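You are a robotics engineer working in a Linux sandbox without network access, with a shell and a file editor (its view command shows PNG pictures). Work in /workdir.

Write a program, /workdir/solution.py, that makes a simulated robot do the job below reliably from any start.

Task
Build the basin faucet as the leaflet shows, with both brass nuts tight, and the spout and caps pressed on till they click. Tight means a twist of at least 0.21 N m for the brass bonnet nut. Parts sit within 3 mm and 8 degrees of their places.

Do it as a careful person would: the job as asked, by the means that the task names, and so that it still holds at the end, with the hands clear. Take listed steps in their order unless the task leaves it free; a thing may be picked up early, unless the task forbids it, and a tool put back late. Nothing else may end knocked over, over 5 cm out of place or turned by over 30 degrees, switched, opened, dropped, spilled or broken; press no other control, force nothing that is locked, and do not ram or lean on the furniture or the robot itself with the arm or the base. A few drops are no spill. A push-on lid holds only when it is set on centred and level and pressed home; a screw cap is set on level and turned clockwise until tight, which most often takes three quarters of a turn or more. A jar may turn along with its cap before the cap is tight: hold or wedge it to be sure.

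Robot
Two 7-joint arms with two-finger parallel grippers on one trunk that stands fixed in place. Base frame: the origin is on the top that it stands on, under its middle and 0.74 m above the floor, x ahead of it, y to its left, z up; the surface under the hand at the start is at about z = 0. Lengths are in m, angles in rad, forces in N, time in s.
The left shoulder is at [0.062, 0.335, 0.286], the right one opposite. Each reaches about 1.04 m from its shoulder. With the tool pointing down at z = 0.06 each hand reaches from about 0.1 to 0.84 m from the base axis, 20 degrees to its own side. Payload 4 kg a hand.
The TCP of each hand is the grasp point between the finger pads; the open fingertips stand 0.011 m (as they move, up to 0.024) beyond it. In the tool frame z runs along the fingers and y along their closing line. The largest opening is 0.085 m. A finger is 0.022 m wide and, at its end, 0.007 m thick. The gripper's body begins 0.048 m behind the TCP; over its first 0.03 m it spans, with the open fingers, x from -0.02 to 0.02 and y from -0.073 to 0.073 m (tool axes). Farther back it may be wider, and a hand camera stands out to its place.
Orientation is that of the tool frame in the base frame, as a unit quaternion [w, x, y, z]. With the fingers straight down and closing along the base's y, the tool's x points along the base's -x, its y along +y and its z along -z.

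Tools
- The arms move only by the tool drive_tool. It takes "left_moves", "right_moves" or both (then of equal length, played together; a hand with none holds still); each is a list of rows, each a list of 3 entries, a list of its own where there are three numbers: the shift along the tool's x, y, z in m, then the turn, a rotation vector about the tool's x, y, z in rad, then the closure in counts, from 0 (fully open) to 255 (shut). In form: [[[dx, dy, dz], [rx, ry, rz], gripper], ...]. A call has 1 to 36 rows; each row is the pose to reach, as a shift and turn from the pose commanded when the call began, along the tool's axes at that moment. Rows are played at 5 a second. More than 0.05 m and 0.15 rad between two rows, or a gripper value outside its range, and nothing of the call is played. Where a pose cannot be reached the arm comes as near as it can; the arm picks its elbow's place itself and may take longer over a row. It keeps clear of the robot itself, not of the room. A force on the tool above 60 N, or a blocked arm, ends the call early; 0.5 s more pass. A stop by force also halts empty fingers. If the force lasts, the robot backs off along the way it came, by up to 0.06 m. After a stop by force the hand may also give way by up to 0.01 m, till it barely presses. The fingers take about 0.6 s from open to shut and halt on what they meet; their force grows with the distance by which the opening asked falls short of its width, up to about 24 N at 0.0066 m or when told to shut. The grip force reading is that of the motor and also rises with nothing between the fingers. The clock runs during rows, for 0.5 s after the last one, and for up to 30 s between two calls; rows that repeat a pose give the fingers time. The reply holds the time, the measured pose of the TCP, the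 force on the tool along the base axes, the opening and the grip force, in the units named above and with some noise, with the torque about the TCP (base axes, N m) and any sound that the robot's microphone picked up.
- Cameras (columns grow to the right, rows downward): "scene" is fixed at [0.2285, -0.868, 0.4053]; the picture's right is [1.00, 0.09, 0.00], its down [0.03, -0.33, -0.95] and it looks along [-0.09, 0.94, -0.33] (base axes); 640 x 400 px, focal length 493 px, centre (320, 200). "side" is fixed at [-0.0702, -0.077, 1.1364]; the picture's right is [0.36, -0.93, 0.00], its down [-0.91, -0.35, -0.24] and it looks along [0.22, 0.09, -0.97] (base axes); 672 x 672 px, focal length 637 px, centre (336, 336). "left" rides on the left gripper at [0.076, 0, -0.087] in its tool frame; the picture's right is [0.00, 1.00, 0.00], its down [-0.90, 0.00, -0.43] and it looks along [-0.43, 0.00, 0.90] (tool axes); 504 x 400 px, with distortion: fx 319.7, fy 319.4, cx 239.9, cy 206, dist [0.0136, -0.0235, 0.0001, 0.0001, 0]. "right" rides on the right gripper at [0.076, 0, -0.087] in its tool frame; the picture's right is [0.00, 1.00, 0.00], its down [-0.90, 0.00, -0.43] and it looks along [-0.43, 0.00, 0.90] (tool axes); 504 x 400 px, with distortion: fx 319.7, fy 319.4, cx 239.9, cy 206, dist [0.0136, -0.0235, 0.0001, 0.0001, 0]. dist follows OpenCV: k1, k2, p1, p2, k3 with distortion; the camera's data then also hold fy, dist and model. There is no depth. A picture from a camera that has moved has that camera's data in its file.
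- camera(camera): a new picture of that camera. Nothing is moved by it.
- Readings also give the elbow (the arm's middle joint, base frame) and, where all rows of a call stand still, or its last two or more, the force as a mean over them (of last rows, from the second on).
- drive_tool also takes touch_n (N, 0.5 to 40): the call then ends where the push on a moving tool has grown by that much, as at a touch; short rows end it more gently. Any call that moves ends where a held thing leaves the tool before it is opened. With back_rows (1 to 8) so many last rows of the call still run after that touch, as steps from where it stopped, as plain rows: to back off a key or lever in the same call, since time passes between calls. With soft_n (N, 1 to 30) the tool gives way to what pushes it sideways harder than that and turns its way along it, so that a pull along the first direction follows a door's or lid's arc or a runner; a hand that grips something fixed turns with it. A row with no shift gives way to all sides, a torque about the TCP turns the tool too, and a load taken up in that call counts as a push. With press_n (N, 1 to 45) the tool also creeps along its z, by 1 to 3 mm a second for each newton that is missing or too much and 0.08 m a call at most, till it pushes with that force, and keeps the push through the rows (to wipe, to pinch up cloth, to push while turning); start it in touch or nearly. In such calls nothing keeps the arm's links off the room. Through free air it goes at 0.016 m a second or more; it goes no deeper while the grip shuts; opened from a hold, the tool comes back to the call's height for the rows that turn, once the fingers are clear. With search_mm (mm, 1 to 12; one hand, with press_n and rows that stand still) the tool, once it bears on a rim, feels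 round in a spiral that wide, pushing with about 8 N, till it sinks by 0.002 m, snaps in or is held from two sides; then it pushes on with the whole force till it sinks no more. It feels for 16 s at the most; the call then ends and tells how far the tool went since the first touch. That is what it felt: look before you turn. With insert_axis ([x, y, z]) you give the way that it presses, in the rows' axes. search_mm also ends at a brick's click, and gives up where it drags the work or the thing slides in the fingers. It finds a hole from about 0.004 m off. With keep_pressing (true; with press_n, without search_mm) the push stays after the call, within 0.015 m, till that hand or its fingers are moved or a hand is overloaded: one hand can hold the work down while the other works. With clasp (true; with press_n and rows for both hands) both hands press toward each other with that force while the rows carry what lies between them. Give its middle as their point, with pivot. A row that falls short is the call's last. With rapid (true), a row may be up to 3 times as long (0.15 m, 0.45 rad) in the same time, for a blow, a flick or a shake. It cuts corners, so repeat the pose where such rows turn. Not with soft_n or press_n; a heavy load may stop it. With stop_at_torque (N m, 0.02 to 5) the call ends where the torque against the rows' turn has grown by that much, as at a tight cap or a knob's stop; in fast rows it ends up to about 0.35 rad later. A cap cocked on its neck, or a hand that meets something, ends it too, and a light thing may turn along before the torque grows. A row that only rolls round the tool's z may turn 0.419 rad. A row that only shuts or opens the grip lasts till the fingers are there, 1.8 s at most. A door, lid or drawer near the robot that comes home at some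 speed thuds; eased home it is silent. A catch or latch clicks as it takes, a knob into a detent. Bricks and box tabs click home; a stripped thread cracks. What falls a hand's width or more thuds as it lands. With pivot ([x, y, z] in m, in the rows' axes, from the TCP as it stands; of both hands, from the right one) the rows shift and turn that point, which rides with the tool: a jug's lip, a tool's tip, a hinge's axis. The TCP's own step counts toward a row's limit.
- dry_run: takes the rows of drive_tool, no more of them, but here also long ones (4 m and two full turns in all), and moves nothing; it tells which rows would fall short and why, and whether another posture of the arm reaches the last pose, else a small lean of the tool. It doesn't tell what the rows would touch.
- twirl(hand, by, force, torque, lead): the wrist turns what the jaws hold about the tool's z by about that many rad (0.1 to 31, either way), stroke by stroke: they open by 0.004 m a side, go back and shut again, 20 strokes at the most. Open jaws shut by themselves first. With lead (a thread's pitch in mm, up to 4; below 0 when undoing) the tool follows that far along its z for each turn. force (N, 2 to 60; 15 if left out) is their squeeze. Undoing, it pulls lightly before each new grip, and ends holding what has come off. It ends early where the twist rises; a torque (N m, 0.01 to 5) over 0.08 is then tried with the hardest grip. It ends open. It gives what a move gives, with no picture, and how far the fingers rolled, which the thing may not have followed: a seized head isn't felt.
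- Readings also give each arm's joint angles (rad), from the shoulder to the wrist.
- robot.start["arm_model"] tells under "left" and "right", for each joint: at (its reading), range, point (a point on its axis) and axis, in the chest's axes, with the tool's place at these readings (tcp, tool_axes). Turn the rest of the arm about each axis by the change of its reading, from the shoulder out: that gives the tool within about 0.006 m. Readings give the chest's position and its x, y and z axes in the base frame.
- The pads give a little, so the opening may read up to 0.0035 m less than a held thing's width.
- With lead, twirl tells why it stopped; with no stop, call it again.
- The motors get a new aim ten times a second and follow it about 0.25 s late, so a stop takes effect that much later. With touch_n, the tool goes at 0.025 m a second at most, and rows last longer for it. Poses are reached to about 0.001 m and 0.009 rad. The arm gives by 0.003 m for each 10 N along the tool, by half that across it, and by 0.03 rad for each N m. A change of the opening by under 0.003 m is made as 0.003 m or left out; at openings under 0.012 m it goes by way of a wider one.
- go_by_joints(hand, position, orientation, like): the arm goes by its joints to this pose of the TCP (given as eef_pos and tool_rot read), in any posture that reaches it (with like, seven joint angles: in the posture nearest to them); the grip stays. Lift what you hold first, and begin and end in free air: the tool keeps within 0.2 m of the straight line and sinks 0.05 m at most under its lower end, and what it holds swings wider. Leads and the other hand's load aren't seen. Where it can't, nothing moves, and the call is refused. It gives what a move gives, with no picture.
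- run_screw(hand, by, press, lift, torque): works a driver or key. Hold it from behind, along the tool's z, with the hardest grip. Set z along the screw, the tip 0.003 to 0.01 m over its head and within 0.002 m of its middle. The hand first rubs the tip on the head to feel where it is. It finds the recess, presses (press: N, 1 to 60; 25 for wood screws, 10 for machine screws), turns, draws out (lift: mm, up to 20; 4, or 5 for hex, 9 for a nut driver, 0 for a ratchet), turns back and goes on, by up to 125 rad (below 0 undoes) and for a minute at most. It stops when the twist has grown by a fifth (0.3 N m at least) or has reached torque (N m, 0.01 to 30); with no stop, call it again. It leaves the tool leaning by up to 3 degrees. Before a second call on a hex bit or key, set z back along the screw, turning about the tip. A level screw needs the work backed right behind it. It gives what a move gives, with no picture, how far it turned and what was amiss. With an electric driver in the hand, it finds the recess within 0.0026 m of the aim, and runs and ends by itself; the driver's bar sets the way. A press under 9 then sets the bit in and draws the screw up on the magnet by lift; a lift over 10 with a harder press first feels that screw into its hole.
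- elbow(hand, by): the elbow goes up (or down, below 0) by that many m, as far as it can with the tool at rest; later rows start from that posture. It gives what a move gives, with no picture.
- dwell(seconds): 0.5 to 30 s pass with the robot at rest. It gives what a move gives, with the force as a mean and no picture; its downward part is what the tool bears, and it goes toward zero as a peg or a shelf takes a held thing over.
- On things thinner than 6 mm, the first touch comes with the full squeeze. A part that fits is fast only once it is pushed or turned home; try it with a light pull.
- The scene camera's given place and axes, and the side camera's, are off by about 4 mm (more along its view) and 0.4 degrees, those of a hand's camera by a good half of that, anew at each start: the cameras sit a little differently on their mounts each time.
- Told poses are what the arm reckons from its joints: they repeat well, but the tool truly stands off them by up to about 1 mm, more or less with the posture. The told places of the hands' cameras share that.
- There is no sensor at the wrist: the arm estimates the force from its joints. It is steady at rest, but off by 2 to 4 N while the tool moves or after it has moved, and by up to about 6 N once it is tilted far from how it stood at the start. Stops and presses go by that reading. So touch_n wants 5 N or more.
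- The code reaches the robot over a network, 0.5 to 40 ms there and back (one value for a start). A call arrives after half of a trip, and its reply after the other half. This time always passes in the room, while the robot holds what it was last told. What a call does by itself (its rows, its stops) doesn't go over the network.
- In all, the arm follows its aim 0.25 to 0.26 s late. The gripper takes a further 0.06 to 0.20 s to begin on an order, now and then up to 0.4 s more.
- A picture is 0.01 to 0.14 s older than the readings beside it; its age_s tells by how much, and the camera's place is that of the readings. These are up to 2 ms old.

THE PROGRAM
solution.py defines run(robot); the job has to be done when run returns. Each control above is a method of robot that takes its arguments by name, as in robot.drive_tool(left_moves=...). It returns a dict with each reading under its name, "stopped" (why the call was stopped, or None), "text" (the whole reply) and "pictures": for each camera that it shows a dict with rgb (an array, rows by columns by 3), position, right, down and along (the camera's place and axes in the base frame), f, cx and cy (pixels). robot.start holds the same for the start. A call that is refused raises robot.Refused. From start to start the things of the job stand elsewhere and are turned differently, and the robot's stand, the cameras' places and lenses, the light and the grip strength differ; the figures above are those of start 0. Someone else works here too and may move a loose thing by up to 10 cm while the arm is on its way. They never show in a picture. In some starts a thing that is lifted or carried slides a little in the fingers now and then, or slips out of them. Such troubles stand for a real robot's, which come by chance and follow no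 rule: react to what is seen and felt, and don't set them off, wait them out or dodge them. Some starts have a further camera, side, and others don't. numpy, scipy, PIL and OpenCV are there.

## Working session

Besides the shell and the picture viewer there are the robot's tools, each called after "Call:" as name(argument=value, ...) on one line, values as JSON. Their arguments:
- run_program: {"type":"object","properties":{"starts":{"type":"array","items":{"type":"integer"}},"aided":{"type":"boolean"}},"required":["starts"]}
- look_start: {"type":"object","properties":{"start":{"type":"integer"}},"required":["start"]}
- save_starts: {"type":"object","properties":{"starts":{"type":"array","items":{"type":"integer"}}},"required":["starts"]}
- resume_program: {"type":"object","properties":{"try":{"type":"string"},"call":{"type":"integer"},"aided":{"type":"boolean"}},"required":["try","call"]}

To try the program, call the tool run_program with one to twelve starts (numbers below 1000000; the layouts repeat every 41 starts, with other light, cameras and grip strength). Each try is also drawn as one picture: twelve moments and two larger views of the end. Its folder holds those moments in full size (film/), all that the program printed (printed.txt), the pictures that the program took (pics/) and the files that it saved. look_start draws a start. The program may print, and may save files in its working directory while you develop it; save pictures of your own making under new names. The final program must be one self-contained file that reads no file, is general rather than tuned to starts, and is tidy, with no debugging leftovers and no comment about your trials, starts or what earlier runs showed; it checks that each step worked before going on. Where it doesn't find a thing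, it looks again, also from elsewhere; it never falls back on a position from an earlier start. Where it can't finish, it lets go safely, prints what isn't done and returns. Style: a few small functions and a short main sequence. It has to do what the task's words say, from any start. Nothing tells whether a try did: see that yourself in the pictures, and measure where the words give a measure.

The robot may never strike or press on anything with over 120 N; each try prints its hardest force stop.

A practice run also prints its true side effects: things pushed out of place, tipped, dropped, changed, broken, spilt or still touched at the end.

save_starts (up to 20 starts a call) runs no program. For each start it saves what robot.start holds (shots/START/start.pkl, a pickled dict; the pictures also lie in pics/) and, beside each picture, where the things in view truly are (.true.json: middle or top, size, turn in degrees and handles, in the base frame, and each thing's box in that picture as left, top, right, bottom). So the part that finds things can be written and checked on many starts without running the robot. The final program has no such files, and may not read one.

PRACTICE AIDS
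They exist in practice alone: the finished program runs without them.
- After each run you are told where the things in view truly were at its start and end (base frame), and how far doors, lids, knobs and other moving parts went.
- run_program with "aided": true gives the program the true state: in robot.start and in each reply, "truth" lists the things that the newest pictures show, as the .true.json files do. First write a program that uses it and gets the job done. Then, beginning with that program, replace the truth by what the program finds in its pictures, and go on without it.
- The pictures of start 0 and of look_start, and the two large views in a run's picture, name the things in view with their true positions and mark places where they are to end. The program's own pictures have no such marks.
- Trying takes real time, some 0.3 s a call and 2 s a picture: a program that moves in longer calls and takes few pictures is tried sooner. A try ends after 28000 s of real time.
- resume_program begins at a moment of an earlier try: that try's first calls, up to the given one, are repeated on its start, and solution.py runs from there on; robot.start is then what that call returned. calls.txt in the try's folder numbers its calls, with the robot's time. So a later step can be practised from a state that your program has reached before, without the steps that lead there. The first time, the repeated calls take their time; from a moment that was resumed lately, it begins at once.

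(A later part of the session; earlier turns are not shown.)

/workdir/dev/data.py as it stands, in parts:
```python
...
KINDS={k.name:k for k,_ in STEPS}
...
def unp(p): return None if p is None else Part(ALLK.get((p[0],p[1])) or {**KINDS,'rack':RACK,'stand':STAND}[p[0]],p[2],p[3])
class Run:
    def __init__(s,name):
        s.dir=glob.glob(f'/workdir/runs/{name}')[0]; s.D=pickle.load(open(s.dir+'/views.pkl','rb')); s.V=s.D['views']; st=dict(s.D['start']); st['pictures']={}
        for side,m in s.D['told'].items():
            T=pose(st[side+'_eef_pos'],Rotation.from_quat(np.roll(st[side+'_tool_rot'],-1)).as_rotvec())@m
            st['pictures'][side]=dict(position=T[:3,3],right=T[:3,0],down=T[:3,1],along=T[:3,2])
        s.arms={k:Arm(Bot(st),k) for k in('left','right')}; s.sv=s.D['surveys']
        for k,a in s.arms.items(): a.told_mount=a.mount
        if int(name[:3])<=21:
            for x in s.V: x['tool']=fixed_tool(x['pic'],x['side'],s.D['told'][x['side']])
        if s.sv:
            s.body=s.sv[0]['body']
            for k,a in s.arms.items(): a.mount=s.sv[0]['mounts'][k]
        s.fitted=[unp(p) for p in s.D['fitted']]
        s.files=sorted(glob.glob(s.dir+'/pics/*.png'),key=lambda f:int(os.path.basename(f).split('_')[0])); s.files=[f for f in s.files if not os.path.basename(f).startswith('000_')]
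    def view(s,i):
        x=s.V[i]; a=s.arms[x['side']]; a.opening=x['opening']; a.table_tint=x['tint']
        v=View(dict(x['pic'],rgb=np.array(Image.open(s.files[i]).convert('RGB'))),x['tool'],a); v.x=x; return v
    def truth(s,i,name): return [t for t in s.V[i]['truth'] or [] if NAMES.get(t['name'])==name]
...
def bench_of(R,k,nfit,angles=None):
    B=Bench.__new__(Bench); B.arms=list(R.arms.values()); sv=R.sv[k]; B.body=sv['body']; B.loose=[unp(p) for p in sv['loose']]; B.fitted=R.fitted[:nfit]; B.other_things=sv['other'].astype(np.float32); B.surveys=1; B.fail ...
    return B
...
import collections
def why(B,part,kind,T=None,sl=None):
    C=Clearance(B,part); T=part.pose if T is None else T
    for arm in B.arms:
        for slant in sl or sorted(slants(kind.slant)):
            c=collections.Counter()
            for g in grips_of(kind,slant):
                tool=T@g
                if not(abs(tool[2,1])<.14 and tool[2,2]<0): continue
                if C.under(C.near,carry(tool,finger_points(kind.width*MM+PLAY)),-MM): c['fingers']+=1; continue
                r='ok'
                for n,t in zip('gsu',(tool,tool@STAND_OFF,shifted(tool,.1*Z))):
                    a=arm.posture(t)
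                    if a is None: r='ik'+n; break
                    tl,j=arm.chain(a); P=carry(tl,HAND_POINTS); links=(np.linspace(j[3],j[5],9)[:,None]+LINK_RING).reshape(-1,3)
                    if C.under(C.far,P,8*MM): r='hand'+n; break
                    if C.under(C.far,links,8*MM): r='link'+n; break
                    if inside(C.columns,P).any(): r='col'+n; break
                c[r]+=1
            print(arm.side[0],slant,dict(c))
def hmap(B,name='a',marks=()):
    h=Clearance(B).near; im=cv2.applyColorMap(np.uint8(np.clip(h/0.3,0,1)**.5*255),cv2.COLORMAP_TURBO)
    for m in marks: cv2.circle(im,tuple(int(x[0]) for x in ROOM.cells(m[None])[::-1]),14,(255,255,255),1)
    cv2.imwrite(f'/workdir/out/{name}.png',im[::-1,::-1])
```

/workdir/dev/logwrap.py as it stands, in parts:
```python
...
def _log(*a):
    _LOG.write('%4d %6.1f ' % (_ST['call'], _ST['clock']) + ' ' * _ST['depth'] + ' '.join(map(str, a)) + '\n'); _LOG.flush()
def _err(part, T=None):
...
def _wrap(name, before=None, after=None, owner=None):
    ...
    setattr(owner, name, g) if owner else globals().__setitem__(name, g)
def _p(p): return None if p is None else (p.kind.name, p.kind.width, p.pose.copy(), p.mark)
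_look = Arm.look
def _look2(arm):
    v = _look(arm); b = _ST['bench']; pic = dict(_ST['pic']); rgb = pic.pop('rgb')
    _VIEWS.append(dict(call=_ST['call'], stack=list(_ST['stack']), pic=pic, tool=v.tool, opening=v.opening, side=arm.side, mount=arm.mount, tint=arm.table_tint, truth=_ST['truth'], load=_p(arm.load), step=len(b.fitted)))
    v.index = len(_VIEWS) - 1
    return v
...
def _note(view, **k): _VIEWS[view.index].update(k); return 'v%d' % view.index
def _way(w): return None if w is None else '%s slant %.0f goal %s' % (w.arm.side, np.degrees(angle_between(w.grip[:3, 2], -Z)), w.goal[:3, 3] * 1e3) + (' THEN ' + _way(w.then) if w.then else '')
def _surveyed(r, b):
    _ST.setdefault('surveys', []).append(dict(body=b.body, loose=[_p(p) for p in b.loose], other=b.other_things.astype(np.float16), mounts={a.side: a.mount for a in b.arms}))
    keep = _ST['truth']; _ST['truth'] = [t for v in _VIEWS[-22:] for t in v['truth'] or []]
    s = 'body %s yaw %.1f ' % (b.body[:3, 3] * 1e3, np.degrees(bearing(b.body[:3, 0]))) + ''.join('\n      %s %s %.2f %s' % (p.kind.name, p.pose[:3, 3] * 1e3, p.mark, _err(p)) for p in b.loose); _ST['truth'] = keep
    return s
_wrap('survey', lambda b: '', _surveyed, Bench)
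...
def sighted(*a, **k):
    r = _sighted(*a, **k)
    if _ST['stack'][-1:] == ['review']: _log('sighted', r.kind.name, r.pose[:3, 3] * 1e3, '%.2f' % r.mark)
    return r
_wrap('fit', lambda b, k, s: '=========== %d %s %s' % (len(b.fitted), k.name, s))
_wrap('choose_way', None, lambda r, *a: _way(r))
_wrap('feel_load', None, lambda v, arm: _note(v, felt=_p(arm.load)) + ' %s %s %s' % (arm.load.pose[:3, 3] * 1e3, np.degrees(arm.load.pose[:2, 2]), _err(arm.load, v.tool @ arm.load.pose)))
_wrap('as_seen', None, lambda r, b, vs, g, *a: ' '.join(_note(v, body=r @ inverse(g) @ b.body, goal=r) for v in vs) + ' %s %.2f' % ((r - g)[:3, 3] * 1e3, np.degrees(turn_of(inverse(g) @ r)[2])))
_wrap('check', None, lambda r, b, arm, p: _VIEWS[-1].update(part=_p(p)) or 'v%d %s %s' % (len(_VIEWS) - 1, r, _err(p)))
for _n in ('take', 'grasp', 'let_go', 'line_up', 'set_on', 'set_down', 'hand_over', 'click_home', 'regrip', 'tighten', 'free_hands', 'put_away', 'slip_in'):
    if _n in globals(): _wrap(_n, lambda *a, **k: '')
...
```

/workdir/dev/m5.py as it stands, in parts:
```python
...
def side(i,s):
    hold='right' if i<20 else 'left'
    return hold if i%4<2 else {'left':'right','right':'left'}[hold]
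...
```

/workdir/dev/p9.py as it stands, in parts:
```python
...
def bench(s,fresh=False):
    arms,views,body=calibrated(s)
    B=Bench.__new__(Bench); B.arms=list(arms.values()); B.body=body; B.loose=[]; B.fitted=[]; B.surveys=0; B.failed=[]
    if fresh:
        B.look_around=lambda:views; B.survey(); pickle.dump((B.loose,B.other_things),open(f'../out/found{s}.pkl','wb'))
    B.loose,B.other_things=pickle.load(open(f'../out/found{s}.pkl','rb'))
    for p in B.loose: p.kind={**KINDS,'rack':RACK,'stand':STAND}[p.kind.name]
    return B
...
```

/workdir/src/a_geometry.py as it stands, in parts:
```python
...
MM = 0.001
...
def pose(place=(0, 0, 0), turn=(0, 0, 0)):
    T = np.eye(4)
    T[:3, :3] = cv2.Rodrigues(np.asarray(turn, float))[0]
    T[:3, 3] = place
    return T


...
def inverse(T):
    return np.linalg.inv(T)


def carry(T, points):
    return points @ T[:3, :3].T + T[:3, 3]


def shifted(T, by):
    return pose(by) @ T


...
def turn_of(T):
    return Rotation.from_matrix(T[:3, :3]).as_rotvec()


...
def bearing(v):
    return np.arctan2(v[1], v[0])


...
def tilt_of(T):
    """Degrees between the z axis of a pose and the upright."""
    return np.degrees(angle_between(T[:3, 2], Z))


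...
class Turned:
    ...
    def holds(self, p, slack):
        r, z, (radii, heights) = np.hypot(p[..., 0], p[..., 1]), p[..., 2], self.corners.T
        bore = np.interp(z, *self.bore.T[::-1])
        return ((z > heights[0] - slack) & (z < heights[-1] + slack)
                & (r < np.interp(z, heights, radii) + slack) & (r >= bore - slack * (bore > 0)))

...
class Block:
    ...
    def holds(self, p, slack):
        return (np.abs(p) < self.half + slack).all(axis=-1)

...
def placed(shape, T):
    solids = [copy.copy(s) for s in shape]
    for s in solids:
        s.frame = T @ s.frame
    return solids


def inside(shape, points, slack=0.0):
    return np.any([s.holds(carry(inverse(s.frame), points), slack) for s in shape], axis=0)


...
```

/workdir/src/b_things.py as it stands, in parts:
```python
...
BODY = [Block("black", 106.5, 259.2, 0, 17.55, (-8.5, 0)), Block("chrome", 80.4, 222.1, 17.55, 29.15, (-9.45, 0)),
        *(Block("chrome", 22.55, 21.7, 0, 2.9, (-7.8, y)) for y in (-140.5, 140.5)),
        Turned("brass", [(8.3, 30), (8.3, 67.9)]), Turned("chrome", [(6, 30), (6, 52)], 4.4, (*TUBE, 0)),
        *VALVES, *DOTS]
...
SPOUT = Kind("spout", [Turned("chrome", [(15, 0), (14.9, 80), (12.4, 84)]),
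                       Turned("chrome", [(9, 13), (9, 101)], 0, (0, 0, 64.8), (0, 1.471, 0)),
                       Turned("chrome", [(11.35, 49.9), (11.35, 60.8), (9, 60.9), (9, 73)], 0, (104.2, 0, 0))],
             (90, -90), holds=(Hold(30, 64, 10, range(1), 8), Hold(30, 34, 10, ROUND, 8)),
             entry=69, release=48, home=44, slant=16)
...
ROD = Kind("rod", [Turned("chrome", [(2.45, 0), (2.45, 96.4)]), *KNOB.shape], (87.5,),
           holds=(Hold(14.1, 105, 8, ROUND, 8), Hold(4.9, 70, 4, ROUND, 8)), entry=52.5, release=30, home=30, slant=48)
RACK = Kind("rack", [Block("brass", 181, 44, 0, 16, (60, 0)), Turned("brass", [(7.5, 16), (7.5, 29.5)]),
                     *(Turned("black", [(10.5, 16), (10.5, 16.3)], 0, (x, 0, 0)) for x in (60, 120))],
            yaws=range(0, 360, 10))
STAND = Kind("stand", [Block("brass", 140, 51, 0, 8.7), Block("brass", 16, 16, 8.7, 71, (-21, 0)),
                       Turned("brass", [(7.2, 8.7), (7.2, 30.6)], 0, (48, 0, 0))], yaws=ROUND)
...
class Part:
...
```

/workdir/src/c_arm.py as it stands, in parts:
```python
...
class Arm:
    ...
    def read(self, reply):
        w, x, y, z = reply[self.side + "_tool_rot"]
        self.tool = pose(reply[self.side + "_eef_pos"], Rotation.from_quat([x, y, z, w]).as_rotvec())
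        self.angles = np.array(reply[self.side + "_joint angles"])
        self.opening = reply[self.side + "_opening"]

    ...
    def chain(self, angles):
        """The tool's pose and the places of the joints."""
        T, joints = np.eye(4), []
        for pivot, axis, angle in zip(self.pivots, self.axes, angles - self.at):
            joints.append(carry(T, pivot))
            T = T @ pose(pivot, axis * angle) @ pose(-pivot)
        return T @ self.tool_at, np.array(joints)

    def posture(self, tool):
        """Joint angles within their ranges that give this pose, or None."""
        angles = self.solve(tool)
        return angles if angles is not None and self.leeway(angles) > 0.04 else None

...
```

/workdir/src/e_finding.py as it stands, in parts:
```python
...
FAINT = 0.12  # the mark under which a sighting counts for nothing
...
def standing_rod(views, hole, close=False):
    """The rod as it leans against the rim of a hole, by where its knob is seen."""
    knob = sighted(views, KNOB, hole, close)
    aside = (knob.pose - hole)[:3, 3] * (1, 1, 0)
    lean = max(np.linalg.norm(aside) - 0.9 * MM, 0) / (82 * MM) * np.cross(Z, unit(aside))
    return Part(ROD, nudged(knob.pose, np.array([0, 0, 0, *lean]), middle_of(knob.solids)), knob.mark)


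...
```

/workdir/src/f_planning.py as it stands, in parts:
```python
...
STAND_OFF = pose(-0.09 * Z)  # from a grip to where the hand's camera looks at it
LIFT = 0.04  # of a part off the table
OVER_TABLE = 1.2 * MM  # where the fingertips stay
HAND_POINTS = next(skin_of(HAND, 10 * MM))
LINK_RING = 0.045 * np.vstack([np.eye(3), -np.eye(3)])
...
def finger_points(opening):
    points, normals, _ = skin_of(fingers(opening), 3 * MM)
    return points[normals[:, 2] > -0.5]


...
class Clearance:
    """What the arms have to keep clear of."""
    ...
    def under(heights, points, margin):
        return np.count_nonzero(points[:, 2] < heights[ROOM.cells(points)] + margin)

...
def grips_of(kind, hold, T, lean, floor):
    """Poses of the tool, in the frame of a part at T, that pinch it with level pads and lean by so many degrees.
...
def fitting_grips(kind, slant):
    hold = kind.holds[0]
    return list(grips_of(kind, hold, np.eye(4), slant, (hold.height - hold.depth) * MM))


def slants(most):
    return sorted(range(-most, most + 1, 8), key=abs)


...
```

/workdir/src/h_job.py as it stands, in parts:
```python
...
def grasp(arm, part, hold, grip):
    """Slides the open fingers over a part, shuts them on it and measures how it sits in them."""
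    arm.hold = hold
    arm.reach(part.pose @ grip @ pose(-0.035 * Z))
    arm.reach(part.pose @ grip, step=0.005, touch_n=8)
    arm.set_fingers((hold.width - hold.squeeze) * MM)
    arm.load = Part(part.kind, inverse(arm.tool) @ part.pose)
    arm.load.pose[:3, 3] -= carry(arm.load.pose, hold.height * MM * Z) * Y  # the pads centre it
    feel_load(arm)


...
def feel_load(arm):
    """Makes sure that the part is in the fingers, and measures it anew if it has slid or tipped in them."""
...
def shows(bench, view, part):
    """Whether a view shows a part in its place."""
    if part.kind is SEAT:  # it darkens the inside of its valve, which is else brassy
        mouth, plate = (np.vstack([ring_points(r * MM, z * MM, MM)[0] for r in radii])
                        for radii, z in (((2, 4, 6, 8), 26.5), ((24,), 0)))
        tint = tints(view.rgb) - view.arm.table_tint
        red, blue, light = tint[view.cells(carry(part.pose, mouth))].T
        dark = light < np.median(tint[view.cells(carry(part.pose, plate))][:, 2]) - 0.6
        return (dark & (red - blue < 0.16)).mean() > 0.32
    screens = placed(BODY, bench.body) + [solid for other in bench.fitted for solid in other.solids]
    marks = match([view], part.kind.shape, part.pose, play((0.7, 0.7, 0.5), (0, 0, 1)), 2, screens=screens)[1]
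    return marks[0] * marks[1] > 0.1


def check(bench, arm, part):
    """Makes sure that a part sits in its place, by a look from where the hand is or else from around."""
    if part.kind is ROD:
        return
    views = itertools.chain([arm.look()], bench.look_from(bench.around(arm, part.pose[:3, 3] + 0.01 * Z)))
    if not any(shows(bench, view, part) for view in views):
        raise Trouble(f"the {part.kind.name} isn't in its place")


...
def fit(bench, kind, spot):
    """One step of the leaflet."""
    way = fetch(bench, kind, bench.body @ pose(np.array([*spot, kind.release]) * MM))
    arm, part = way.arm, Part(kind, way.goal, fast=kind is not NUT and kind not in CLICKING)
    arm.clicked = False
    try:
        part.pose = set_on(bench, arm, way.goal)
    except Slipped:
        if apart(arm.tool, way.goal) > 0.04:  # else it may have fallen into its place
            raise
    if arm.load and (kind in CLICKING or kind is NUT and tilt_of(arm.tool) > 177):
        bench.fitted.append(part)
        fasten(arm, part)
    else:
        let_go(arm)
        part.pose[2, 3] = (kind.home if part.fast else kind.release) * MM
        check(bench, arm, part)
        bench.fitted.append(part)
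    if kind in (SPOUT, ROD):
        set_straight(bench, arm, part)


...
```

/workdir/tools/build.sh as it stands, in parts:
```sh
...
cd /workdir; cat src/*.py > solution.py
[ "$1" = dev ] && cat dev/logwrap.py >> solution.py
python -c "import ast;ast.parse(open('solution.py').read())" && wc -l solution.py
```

```bash
cd /workdir && python - <<'E'
def edit(p,*pairs):
    s=open(p).read()
    for a,b in pairs:
        assert a in s,a
        s=s.replace(a,b)
    open(p,'w').write(s)
edit('src/h_job.py',
('''    if part.kind is ROD:
        return
    views = itertools''','''    views = itertools'''),
('''    screens = placed(BODY, bench.body) + [solid''','''    if part.kind is ROD:
        return standing_rod([view], part.pose).mark > FAINT
    screens = placed(BODY, bench.body) + [solid'''),
('''    arm.load = Part(part.kind, inverse(arm.tool) @ part.pose)
''','''    arm.load, arm.clicked = Part(part.kind, inverse(arm.tool) @ part.pose), False
'''),
('''    arm.clicked = False
    try:''','''    try:'''))
edit('dev/logwrap.py',
("(p.kind.name, p.kind.width, p.pose.copy(), p.mark)","(p.kind.name, 0, p.pose.copy(), p.mark)"),
("load=_p(arm.load), step","load=_p(arm.load), hold=arm.hold and (arm.hold.width, arm.hold.height), step"),
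("(' THEN ' + _way(w.then) if w.then else '')","(' THEN ' + _way(w.taker) if w.taker else '' if w.final else ' TABLE tilt %.0f' % tilt_of(w.goal))"),
("_wrap('choose_way', None, lambda r, *a: _way(r))","""_choose = choose_way
def choose_way(b, p, g, *a):
    t = _tm.process_time(); r = _choose(b, p, g, *a)
    if not a: _log('choose_way=', p.kind.name, p.pose[:3, 3] * 1e3, 'tilt %.0f' % tilt_of(p.pose), _way(r), 'cpu %.1f' % (_tm.process_time() - t))
    return r
_wrap('shows', None, lambda r, b, v, p: _note(v, part=_p(p)) + ' %s %s' % (r, _err(p)))
_wrap('standing_rod', None, lambda r, *a: '%s %.2f %s' % (r.pose[:3, 3] * 1e3, r.mark, _err(r)))"""),
("_wrap('check', None, lambda r, b, arm, p: _VIEWS[-1].update(part=_p(p)) or 'v%d %s %s' % (len(_VIEWS) - 1, r, _err(p)))\n",""),
("'tighten', 'free_hands'","'screw_tight', 'check', 'set_straight', 'free_hands'"),
("_log('sighted', r.kind.name, r.pose[:3, 3] * 1e3, '%.2f' % r.mark)","_log('sighted', r.kind.name, r.pose[:3, 3] * 1e3, 'tilt %.0f mark %.2f' % (tilt_of(r.pose), r.mark))"),
("'\\n      %s %s %.2f %s' % (p.kind.name, p.pose[:3, 3] * 1e3, p.mark, _err(p))","'\\n      %s %s %.2f %s' % (p.kind.name, p.pose[:3, 3] * 1e3, p.mark, _err(p))"))
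s=open('dev/data.py').read()
a=s.index('ALLK='); b=s.index('class Run')
s=s[:a]+"def unp(p): return None if p is None else Part({**KINDS,'rack':RACK,'stand':STAND}[p[0]],p[2],p[3])\n"+s[b:]
s=s.replace("B.surveys=1; B.failed=[]","B.surveys=1; B.failed=[]; B.grasped=[]")
a=s.index('def why('); b=s.index('def hmap')
s=s[:a]+'''def why(B,part):
    C=Clearance(B,part)
    for arm in B.arms:
      for hold in part.kind.holds:
        for lean in sorted(slants(48)):
            c=collections.Counter()
            for g in grips_of(part.kind,hold,part.pose,lean,OVER_TABLE):
                tool=part.pose@g
                if C.under(C.near,carry(tool,finger_points(hold.wide_open)),-MM): c['fingers']+=1; continue
                r='ok'
                for n,t in zip('gsu',(tool,tool@STAND_OFF,shifted(tool,LIFT*Z))):
                    a=arm.posture(t)
                    if a is None: r='ik'+n; break
                    tl,j=arm.chain(a); P=carry(tl,HAND_POINTS); links=(np.linspace(j[3],j[5],9)[:,None]+LINK_RING).reshape(-1,3)
                    if C.under(C.far,P,8*MM): r='hand'+n; break
                    if C.under(C.far,links,8*MM): r='link'+n; break
                    if inside(C.columns,P).any(): r='col'+n; break
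                c[r]+=1
            print(arm.side[0],hold.width,lean,dict(c))
'''+s[b:]
open('dev/data.py','w').write(s)
E
cd dev; cat > w1.py <<'E'
from data import *
for k in KINDS.values(): print(k.name,{s:len(fitting_grips(k,s)) for s in sorted(slants(k.slant)) if s>=0})
# in-hand measure on recorded views
class A: pass
def redo(R,i,load,hold):
    v=R.view(i); a=v.arm; a.tool=v.tool; a.load=load; a.hold=hold; a.look=lambda:v
    try: feel_load(a)
    except Trouble: return None
    return v.tool@a.load.pose
for s in (112,113,116,117,119,120,121,123):
    R=Run(f'022_start{s}')
    for i,x in enumerate(R.V):
        if x.get('felt') and x['felt'][0]=='spout':
            load=unp(x['load']); hold=SPOUT.holds[int(abs(load.pose[2,2])<.9)]; T0=x['tool']@load.pose; T=redo(R,i,load,hold); t=R.truth(i,'spout')
            if t and T is not None:
                t=t[0]; c=np.array([.049,0,.042])
                print(s,i,x['stack'][-2],'old',((t['centre']-carry(T0,c))*1e3).round(1),'new',((t['centre']-carry(T,c))*1e3).round(1),'turn',np.degrees(turn_of(inverse(T0)@T)).round(1),'yaw',t['yaw'],np.degrees(bearing(T[:3,0])).round())
            else: print(s,i,T is None)
E
python w1.py
```

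```text
seat {0: 24}
red cartridge {0: 4, 8: 4}
blue cartridge {0: 4, 8: 4}
nut {0: 24, 8: 24, 16: 24, 24: 24}
cover {0: 24, 8: 24, 16: 24, 24: 24}
bushing {0: 24, 8: 24, 16: 24, 24: 24}
collar {0: 24, 8: 24, 16: 24, 24: 24}
spout {0: 1, 8: 1, 16: 1}
handle {0: 4, 8: 0, 16: 0}
red cap {0: 24, 8: 24, 16: 24, 24: 24}
blue cap {0: 24, 8: 24, 16: 24, 24: 24}
rod {0: 24, 8: 24, 16: 24, 24: 24, 32: 24, 40: 24, 48: 24}
112 97 grasp old [-1.3  2.3 -1.1] new [-1.3  2.3 -1.1] turn [-0.  0. -0.] yaw 169.0 169.0
112 98 hand_over old [-0.5  1.9  0.9] new [-0.5  1.9  0.9] turn [-0.  0.  0.] yaw -89.0 -180.0
112 100 grasp old [ 0.  -0.1  2.6] new [ 0.  -0.1  2.6] turn [-0. -0.  0.] yaw -89.0 179.0
112 103 line_up old [ 0.5 -1.6 -2.4] new [-0.5 -0.8  0.8] turn [-0.1  2.6  0.8] yaw -89.0 -179.0
113 140 grasp old [2.6 2.7 0.1] new [ 2.8  2.8 -0. ] turn [5.8 0.1 0.8] yaw -1.0 107.0
113 141 hand_over old [-2.   1.4  3. ] new [-2.   1.4  3. ] turn [ 0.  0. -0.] yaw -90.0 -180.0
113 143 grasp old [-2.   3.1  2.1] new [-3.2  3.3  4. ] turn [ 0.2  3.  -1.5] yaw -90.0 -179.0
113 146 line_up old [-2.6  0.9  2.9] new [-2.6  0.9  2.9] turn [-0. -0. -0.] yaw -90.0 -180.0
116 99 grasp old [-2.7 -2.5 -0.7] new [-2.7 -2.5 -0.7] turn [-0. -0.  0.] yaw -137.0 -74.0
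116 100 hand_over old [ 1.2 -2.3  2.1] new [ 1.2 -2.3  2.1] turn [-0. -0. -0.] yaw 113.0 -0.0
116 102 grasp old [ 1.3 -2.3  2.8] new [ 1.4 -1.8  0.5] turn [ 0.  -1.6  1.4] yaw 114.0 -1.0
116 105 line_up old [-0.8  0.4  1.6] new [-0.8  0.4  1.6] turn [ 0. -0. -0.] yaw -90.0 180.0
117 104 grasp old [-2.2  2.4 -0.7] new [-2.2  2.4 -0.7] turn [-0.  0.  0.] yaw -128.0 176.0
117 105 hand_over old [ 0.6 -3.3  2.1] new [ 0.6 -3.3  2.1] turn [0. 0. 0.] yaw 66.0 -23.0
117 107 grasp old [ 0.7 -2.7  2.1] new [ 0.7 -2.7  2.1] turn [ 0.  0. -0.] yaw 66.0 -23.0
117 110 line_up old [-0.2  2.1  1.1] new [-0.2  2.1  1.1] turn [ 0.  0. -0.] yaw -180.0 90.0
119 117 grasp old [-0.   3.  -0.8] new [-0.   3.  -0.8] turn [ 0. -0. -0.] yaw -160.0 145.0
119 118 hand_over old [-2.3  1.8  1.4] new [-2.7 -2.7 10.7] turn [ 1.2 -0.2 -7.2] yaw -92.0 175.0
119 120 grasp old [-2.4  2.1  0.1] new [-2.4  2.1  0.1] turn [-0. -0. -0.] yaw -92.0 179.0
119 123 line_up old [-2.3  1.5  1.3] new [-2.3  1.5  1.3] turn [-0.  0.  0.] yaw -91.0 180.0
120 112 grasp old [ 0.1  3.3 -0.8] new [ 0.1  3.2 -0.8] turn [-1.4 -0.  -0.7] yaw 149.0 149.0
120 113 hand_over old [ 2.4 -2.2  2.8] new [ 2.6 -2.   2.5] turn [-0.9 -0.  -0.5] yaw 110.0 -1.0
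120 115 grasp old [ 2.2 -1.4  2.3] new [ 1.6  2.9 -3.3] turn [-0.1 -6.2  0.5] yaw 110.0 -5.0
120 118 line_up old [-2.7 -0.4  3.8] new [-0.5 -0.2 -3.2] turn [-0.1 -6.3  0.4] yaw -89.0 -180.0
121 116 grasp old [-3.2 -1.9  0.2] new [-3.2 -1.9  0.2] turn [-0.  0. -0.] yaw -30.0 150.0
121 117 hand_over old [-1.6 -4.3  1.2] new [-1.6 -1.9  2.6] turn [-7.7  0.1  3.2] yaw -84.0 -178.0
121 119 put_away old [-1.8 -2.   2.4] new [-1.8 -2.   2.4] turn [-0.  0.  0.] yaw -83.0 -180.0
121 120 set_down old [-3.  -1.4  1.1] new [-3.  -1.4  1.1] turn [-0. -0.  0.] yaw -86.0 150.0
121 151 grasp old [-3.  -2.  -0.1] new [-3.  -2.  -0.1] turn [-0. -0. -0.] yaw -29.0 152.0
121 152 hand_over old [-1.2 -4.9  0.6] new [-1.4 -1.7  2.2] turn [-6.3  0.2  5. ] yaw -82.0 -177.0
121 154 grasp old [-1.5 -6.2 -5.2] new [-2.6 -4.4  0.7] turn [-0.4  1.9  7. ] yaw -77.0 -177.0
121 157 line_up old [-1.7 -6.6  1.8] new [-2.2  1.2  0.9] turn [-0.1 -0.3  9.2] yaw -82.0 -171.0
123 100 grasp old [-1.7  3.3 -0.9] new [-1.7  3.3 -0.9] turn [ 0. -0. -0.] yaw -179.0 -179.0
123 101 hand_over old [ 1.  -2.3  3.4] new [ 1.  -2.3  3.4] turn [-0. -0.  0.] yaw 109.0 0.0
123 103 grasp old [ 1.  -3.1  1.9] new [ 1.  -3.1  1.9] turn [-0. -0.  0.] yaw 110.0 -0.0
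123 106 line_up old [-1.1  1.5  2.6] new [-1.1  1.5  2.6] turn [-0.  0. -0.] yaw -91.0 -180.0
```

```bash
cd /workdir && wc -l src/*.py && cat src/a_geometry.py src/b_things.py
```

```text
  206 src/a_geometry.py
  144 src/b_things.py
  154 src/c_arm.py
  223 src/d_vision.py
  159 src/e_finding.py
  239 src/f_planning.py
  107 src/g_bench.py
  312 src/h_job.py
 1544 total
"""Builds the basin faucet as its leaflet shows.

The hand cameras find the faucet body and its parts by matching solid models to edges and
colours. Each part is looked at before the grasp, in the fingers, and in its place.
"""
import contextlib
import copy
import functools
import itertools
from dataclasses import dataclass, replace

import cv2
import numpy as np
from scipy.optimize import linear_sum_assignment
from scipy.spatial.transform import Rotation

MM = 0.001
X, Y, Z = np.eye(3)


class Trouble(Exception):
    """A step did not work."""


class Slipped(Trouble):
    """A part has left the fingers."""


# ---------------------------------------------------------------- poses (4 x 4 matrices)

def pose(place=(0, 0, 0), turn=(0, 0, 0)):
    T = np.eye(4)
    T[:3, :3] = cv2.Rodrigues(np.asarray(turn, float))[0]
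    T[:3, 3] = place
    return T


def poses(places, turns):
    T = np.tile(np.eye(4), (len(places), 1, 1))
    T[:, :3, :3], T[:, :3, 3] = Rotation.from_rotvec(turns).as_matrix(), places
    return T


def pose_of_axes(place, *axes):
    T = pose(place)
    T[:3, :3] = Rotation.from_matrix(np.column_stack(axes)).as_matrix()
    return T


def inverse(T):
    return np.linalg.inv(T)


def carry(T, points):
    return points @ T[:3, :3].T + T[:3, 3]


def shifted(T, by):
    return pose(by) @ T


def nudged(T, change, about=None):
    """T shifted by change[:3] and turned by change[3:] about a point or its own origin, in outer axes."""
    about = T[:3, 3] if about is None else about
    return pose(about + change[:3], change[3:]) @ shifted(T, -about)


def turn_of(T):
    return Rotation.from_matrix(T[:3, :3]).as_rotvec()


def unit(v):
    return v / np.maximum(np.linalg.norm(v, axis=-1, keepdims=True), 1e-12)


def bearing(v):
    return np.arctan2(v[1], v[0])


def angle_between(a, b):
    return np.arccos(np.clip(unit(a) @ unit(b), -1, 1))


def tilt_of(T):
    """Degrees between the z axis of a pose and the upright."""
    return np.degrees(angle_between(T[:3, 2], Z))


def wrapped(angle, period=2 * np.pi):
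    return (angle + period / 2) % period - period / 2


def apart(a, b):
    """Level distance between two poses."""
    return np.linalg.norm(a[:2, 3] - b[:2, 3])


def alike(a, b, distance, angle):
    return np.linalg.norm((a - b)[:3, 3]) < distance and np.linalg.norm(turn_of(inverse(a) @ b)) < angle


# ---------------------------------------------------------------- solid models (given in mm)

def line_points(a, b, step):
    n = int(np.clip(np.linalg.norm(b - a) / step, 1, 40))
    return a + (b - a) * ((np.arange(n) + 0.5) / n)[:, None], np.tile(unit(b - a), (n, 1))


def ring_points(radius, height, step):
    a = np.linspace(0, 2 * np.pi, int(np.clip(2 * np.pi * radius / step, 8, 64)), endpoint=False)
    return (np.column_stack([radius * np.cos(a), radius * np.sin(a), np.full_like(a, height)]),
            np.column_stack([-np.sin(a), np.cos(a), 0 * a]))


class Turned:
    """A solid of revolution with (radius, height) corners from its foot up, and a bore with a radius or corners."""

    def __init__(self, paint, corners, bore=0.0, place=(0, 0, 0), turn=(0, 0, 0)):
        self.paint, self.corners = paint, np.array(corners) * MM
        self.bore = np.array(bore if np.ndim(bore) else [(bore, corners[0][1]), (bore, corners[-1][1])]) * MM
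        self.frame = pose(np.array(place) * MM, turn)

    def holds(self, p, slack):
        r, z, (radii, heights) = np.hypot(p[..., 0], p[..., 1]), p[..., 2], self.corners.T
        bore = np.interp(z, *self.bore.T[::-1])
        return ((z > heights[0] - slack) & (z < heights[-1] + slack)
                & (r < np.interp(z, heights, radii) + slack) & (r >= bore - slack * (bore > 0)))

    def edges(self, eye, step):
        lines = [ring_points(r, z, step) for r, z in (*self.corners, *self.bore) if r]
        for (r0, z0), (r1, z1) in zip(self.corners, self.corners[1:]):
            grazing = (r0 + (eye[2] - z0) * (r1 - r0) / (z1 - z0)) / (np.hypot(*eye[:2]) + 1e-9)
            if abs(grazing) < 1 and z1 - z0 > step:
                for a in bearing(eye) + np.array([-1, 1]) * np.arccos(grazing):
                    out = np.array([np.cos(a), np.sin(a), 0])
                    lines.append(line_points(r0 * out + z0 * Z, r1 * out + z1 * Z, step))
        return lines

    def skin(self, step):
        path = np.vstack([self.bore[0], self.corners, self.bore[-1]])
        for a, b in zip(path, path[1:]):
            for (r, z), (dr, dz) in zip(*line_points(a, b, step)):
                points, ways = ring_points(r, z, step)
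                yield points, np.cross(ways, Z) * dz - Z * dr


class Block:
    """A box of the given length and width, between two heights."""

    def __init__(self, paint, length, width, foot, top, place=(0, 0)):
        self.paint = paint
        self.half = np.array([length, width, top - foot]) * MM / 2
        self.frame = pose(np.array([*place, (foot + top) / 2]) * MM)
        self.vertices = np.array(list(itertools.product((-1, 1), repeat=3))) * self.half

    def holds(self, p, slack):
        return (np.abs(p) < self.half + slack).all(axis=-1)

    def edges(self, eye, step):
        return [line_points(a, b, step) for a, b in itertools.combinations(self.vertices, 2) if (a != b).sum() == 1]

    def skin(self, step):
        grids = [line_points(np.array([-h]), np.array([h]), step)[0][:, 0] for h in self.half]
        for k, sign in itertools.product(range(3), (-1, 1)):
            face = np.meshgrid(*grids[:k], sign * self.half[k], *grids[k + 1:])
            yield np.stack(face, axis=-1).reshape(-1, 3), np.tile(sign * np.eye(3)[k], (face[0].size, 1))


def placed(shape, T):
    solids = [copy.copy(s) for s in shape]
    for s in solids:
        s.frame = T @ s.frame
    return solids


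def inside(shape, points, slack=0.0):
    return np.any([s.holds(carry(inverse(s.frame), points), slack) for s in shape], axis=0)


def in_sight(shape, points, eye):
    along = np.geomspace(0.7 * MM, 0.12, 26)[:, None, None]
    return ~inside(shape, points + along * unit(eye - points), -0.15 * MM).any(axis=0)


def edges_of(shape, eye, step):
    """Points on the edges of a shape as seen from eye, and the edges' directions there."""
    lines = [(carry(s.frame, points), ways @ s.frame[:3, :3].T)
             for s in shape for points, ways in s.edges(carry(inverse(s.frame), eye), step)]
    return map(np.vstack, zip(*lines))


def hull_of(shape):
    """Points on the edges of a shape, which span it."""
    return next(edges_of(shape, 9 * Z, 2 * MM))


def middle_of(shape):
    points = hull_of(shape)
    return (points.min(axis=0) + points.max(axis=0)) / 2


def skin_of(shape, step):
    """Points all over a shape, with their normals and paints."""
    patches = [(carry(s.frame, points), normals @ s.frame[:3, :3].T, [s.paint] * len(points))
               for s in shape for points, normals in s.skin(step)]
    return map(np.concatenate, zip(*patches))


# ---------------------------------------------------------------- the things (in mm)

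HOT, COLD, POST, TUBE = (0, -80), (0, 80), (0, 0), (-40, 0)  # on the body, whose x points to the front
DOTS = [Turned(paint, [(6.95, 30.5), (6.95, 30.6)], 0, (-37, y, 0)) for paint, y in (("red", -80), ("blue", 80))]
VALVES = [Turned("brass", [(12.7, 30), (12.7, 56.5)], 10.5, (*spot, 0)) for spot in (HOT, COLD)]
BODY = [Block("black", 106.5, 259.2, 0, 17.55, (-8.5, 0)), Block("chrome", 80.4, 222.1, 17.55, 29.15, (-9.45, 0)),
        *(Block("chrome", 22.55, 21.7, 0, 2.9, (-7.8, y)) for y in (-140.5, 140.5)),
        Turned("brass", [(8.3, 30), (8.3, 67.9)]), Turned("chrome", [(6, 30), (6, 52)], 4.4, (*TUBE, 0)),
        *VALVES, *DOTS]
SIDEWAYS = [(0, np.pi / 2, 0), (0, -np.pi / 2, 0), (np.pi / 2, 0, 0), (-np.pi / 2, 0, 0)]
ROUND, SQUARE, DIAGONAL = range(0, 360, 15), range(0, 360, 90), range(45, 360, 90)


@dataclass(frozen=True)
class Hold:
    """How the pads pinch a part about a point of its axis."""
    width: float
    height: float  # of that point over the part's foot
    depth: float  # of the fingertips past that point
    spins: range = ROUND  # degrees about the axis
    squeeze: float = 4.5  # by which the fingers are told to shut past the width

    @property
    def wide_open(self):
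        return (self.width + 14) * MM


@dataclass(eq=False)
class Kind:
    """A kind of thing: how it looks and rests, how it is held, and how it goes onto the body."""
    name: str
    shape: list
    tilts: tuple = (0,)  # degrees at which it can rest, first as it is laid out
    yaws: range = range(1)  # degrees at which it looks different when it stands
    holds: tuple = ()  # the first is for fitting it
    entry: float = 0  # height of its foot where it begins to go in,
    release: float = 0  # where it is let go,
    home: float = 0  # and where it ends
    slant: int = 24  # most degrees between its axis and the fingers as it goes in


def cartridge(paint):
    shape = [Turned(paint, [(9.6, 0), (9.6, 18)]), Turned("brass", [(12.3, 18), (12.3, 21.5)]),
             Turned(paint, [(7.8, 21.5), (7.8, 32)]), Block("brass", 7.9, 7.9, 32, 54),
             Turned("brass", [(2.9, 54), (2.9, 62)])]
    return Kind(paint + " cartridge", shape, (0, 103), holds=(Hold(7.9, 44, 8, SQUARE, 8), Hold(19.2, 3, 6)),
                entry=56, release=38, home=38, slant=8)


def cap(paint):
    shape = [Turned("chrome", [(10.45, 0), (10.45, 9.8)]), Turned(paint, [(10.45, 9.8), (8.6, 13)])]
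    return Kind(paint + " cap", shape, (0, 90, 180), holds=(Hold(20.9, 9, 7),), entry=100, release=92, home=92)


CARTRIDGES, CAPS = [cartridge("red"), cartridge("blue")], [cap("red"), cap("blue")]
SEAT = Kind("seat", [Turned("black", [(9.5, 0), (9.5, 8)], 3.7)], (0, 90),
            holds=(Hold(19, 8, 4.2),), entry=56.9, release=53.4, home=30, slant=0)
NUT = Kind("nut", [Turned("brass", [(16.45, 0), (16.45, 16.4), (15, 18)], 8.4)], (0, 90, 180),
           holds=(Hold(32.9, 13, 10),), entry=100, release=50, home=46)
COVER = Kind("cover", [Turned("chrome", [(22.8, 0), (22.8, 9.1), (20.9, 12.3), (20.9, 33.3), (13.85, 42)], 8.75)],
             (0, 94.5, 180), holds=(Hold(41.8, 29, 14), Hold(45.6, 5, 10)), entry=100, release=30, home=30)
BUSHING = Kind("bushing", [Turned("white", [(13, 0), (13, 10)], 9)], (0, 90),
               holds=(Hold(26, 7, 5),), entry=69, release=30, home=30)
COLLAR = Kind("collar", [Turned("chrome", [(22, 0), (22, 9), (16.1, 14)], 9.1)], (0, 180),
              holds=(Hold(44, 7, 5),), entry=69, release=30, home=30)
SPOUT = Kind("spout", [Turned("chrome", [(15, 0), (14.9, 80), (12.4, 84)]),
                       Turned("chrome", [(9, 13), (9, 101)], 0, (0, 0, 64.8), (0, 1.471, 0)),
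                       Turned("chrome", [(11.35, 49.9), (11.35, 60.8), (9, 60.9), (9, 73)], 0, (104.2, 0, 0))],
             (90, -90), holds=(Hold(30, 64, 10, range(1), 8), Hold(30, 34, 10, ROUND, 8)),
             entry=69, release=48, home=44, slant=16)
HANDLE = Kind("handle", [Turned("chrome", [(9.9, 0), (9.9, 20)], 5),
                         *(Turned(paint, corners, 0, (0, 0, 12), turn) for turn in SIDEWAYS for paint, corners in (
                             ("chrome", [(3.1, 9.9), (3.1, 20)]),
                             ("white", [(3.6, 20), (5.2, 22), (5.2, 27.5), (3.6, 29.5)])))],
              (0, 180), ROUND[:6], (Hold(30.5, 12, 9, DIAGONAL), Hold(59, 14, 8, SQUARE)),
              entry=100, release=72, home=72, slant=16)
KNOB = Kind("knob", [Turned("chrome", [(4, 96.4), (7.05, 99.6), (7.05, 110.7), (4.85, 113)])])
ROD = Kind("rod", [Turned("chrome", [(2.45, 0), (2.45, 96.4)]), *KNOB.shape], (87.5,),
           holds=(Hold(14.1, 105, 8, ROUND, 8), Hold(4.9, 70, 4, ROUND, 8)), entry=52.5, release=30, home=30, slant=48)
RACK = Kind("rack", [Block("brass", 181, 44, 0, 16, (60, 0)), Turned("brass", [(7.5, 16), (7.5, 29.5)]),
                     *(Turned("black", [(10.5, 16), (10.5, 16.3)], 0, (x, 0, 0)) for x in (60, 120))],
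            yaws=range(0, 360, 10))
STAND = Kind("stand", [Block("brass", 140, 51, 0, 8.7), Block("brass", 16, 16, 8.7, 71, (-21, 0)),
                       Turned("brass", [(7.2, 8.7), (7.2, 30.6)], 0, (48, 0, 0))], yaws=ROUND)
IN_RACK = pose(5 * MM * Z)  # where the rod stands
CLICKING = (SPOUT, *CAPS)
STEPS = [*((kind, valve) for kinds in ([SEAT] * 2, CARTRIDGES, [NUT] * 2, [COVER] * 2)
           for kind, valve in zip(kinds, (HOT, COLD))),
         (BUSHING, POST), (COLLAR, POST), (SPOUT, POST), (HANDLE, HOT), (HANDLE, COLD),
         *zip(CAPS, (HOT, COLD)), (ROD, TUBE)]


@dataclass(eq=False)
class Part:
    kind: Kind
    pose: np.ndarray
    mark: float = 0  # how well it fits the pictures
    fast: bool = True  # False while it still has to be screwed or pressed home

    @property
    def solids(self):
        return placed(self.kind.shape, self.pose)


def grounded(kind, T):
    """T raised or lowered till the thing touches the table."""
    return shifted(T, -hull_of(placed(kind.shape, T))[:, 2].min() * Z)


def settled(kind, T):
    """The pose in which a thing comes to rest that is let go at T."""
    tipping = min(np.abs(kind.tilts) - tilt_of(T), key=abs)
    turn = np.radians(tipping) * unit(np.cross(Z, T[:3, 2]))
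    return grounded(kind, nudged(T, np.array([0, 0, 0, *turn]), middle_of(placed(kind.shape, T))))


POLE = [Turned("", [(50, 0), (50, 150)]), Turned("", [(25, 150), (25, 1200)], 0, (-20, -10, 0))]
FULL_OPENING = 0.0852
HAND = [Block("", 42, 90, -80, -48), Turned("", [(46, -290), (46, -80)]), Block("", 40, 40, -107, -67, (76, 0)),
        Block("", 50, 100, -165, -115, (55, 0)), Block("", 25, 40, -105, -70, (-58, 0))]


def fingertip(opening):
    """How far the fingertips stand beyond the TCP."""
    return np.interp(opening / MM, [11.2, 25.2, 45.2, 65.2, 85.2], [24.45, 24.05, 21.95, 17.8, 11]) * MM


def fingers(opening):
    w, tip = opening / MM / 2, fingertip(opening) / MM
    return [Block("", length, outer - inner, foot, top, (0, side * (inner + outer) / 2))
            for side in (-1, 1) for length, inner, outer, foot, top in (
                (22, w, w + 7, tip - 37.5, tip), (15, w + 7, w + 10, tip - 45, tip - 8),
                (15, w + 10, w + 14, tip - 45, tip - 24), (27, w + 2, w + 28, tip - 70, tip - 43),
                (27, w + 10, 58 + w / 2.8, -66, tip - 58))]


def pad_marks(opening):
    """The light face and the far edge of each pad, which a hand's camera always sees."""
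    w, tip = opening / MM / 2, fingertip(opening) / MM
    return [mark for side in (-1, 1) for mark in (
        Block("chrome", 0.01, 5.06, tip - 37.9, tip - 4.1, (10.95, side * (w + 4.02))),
        Block("black", 0.01, 0.01, tip - 34, tip - 6, (-11, side * w)))]
```

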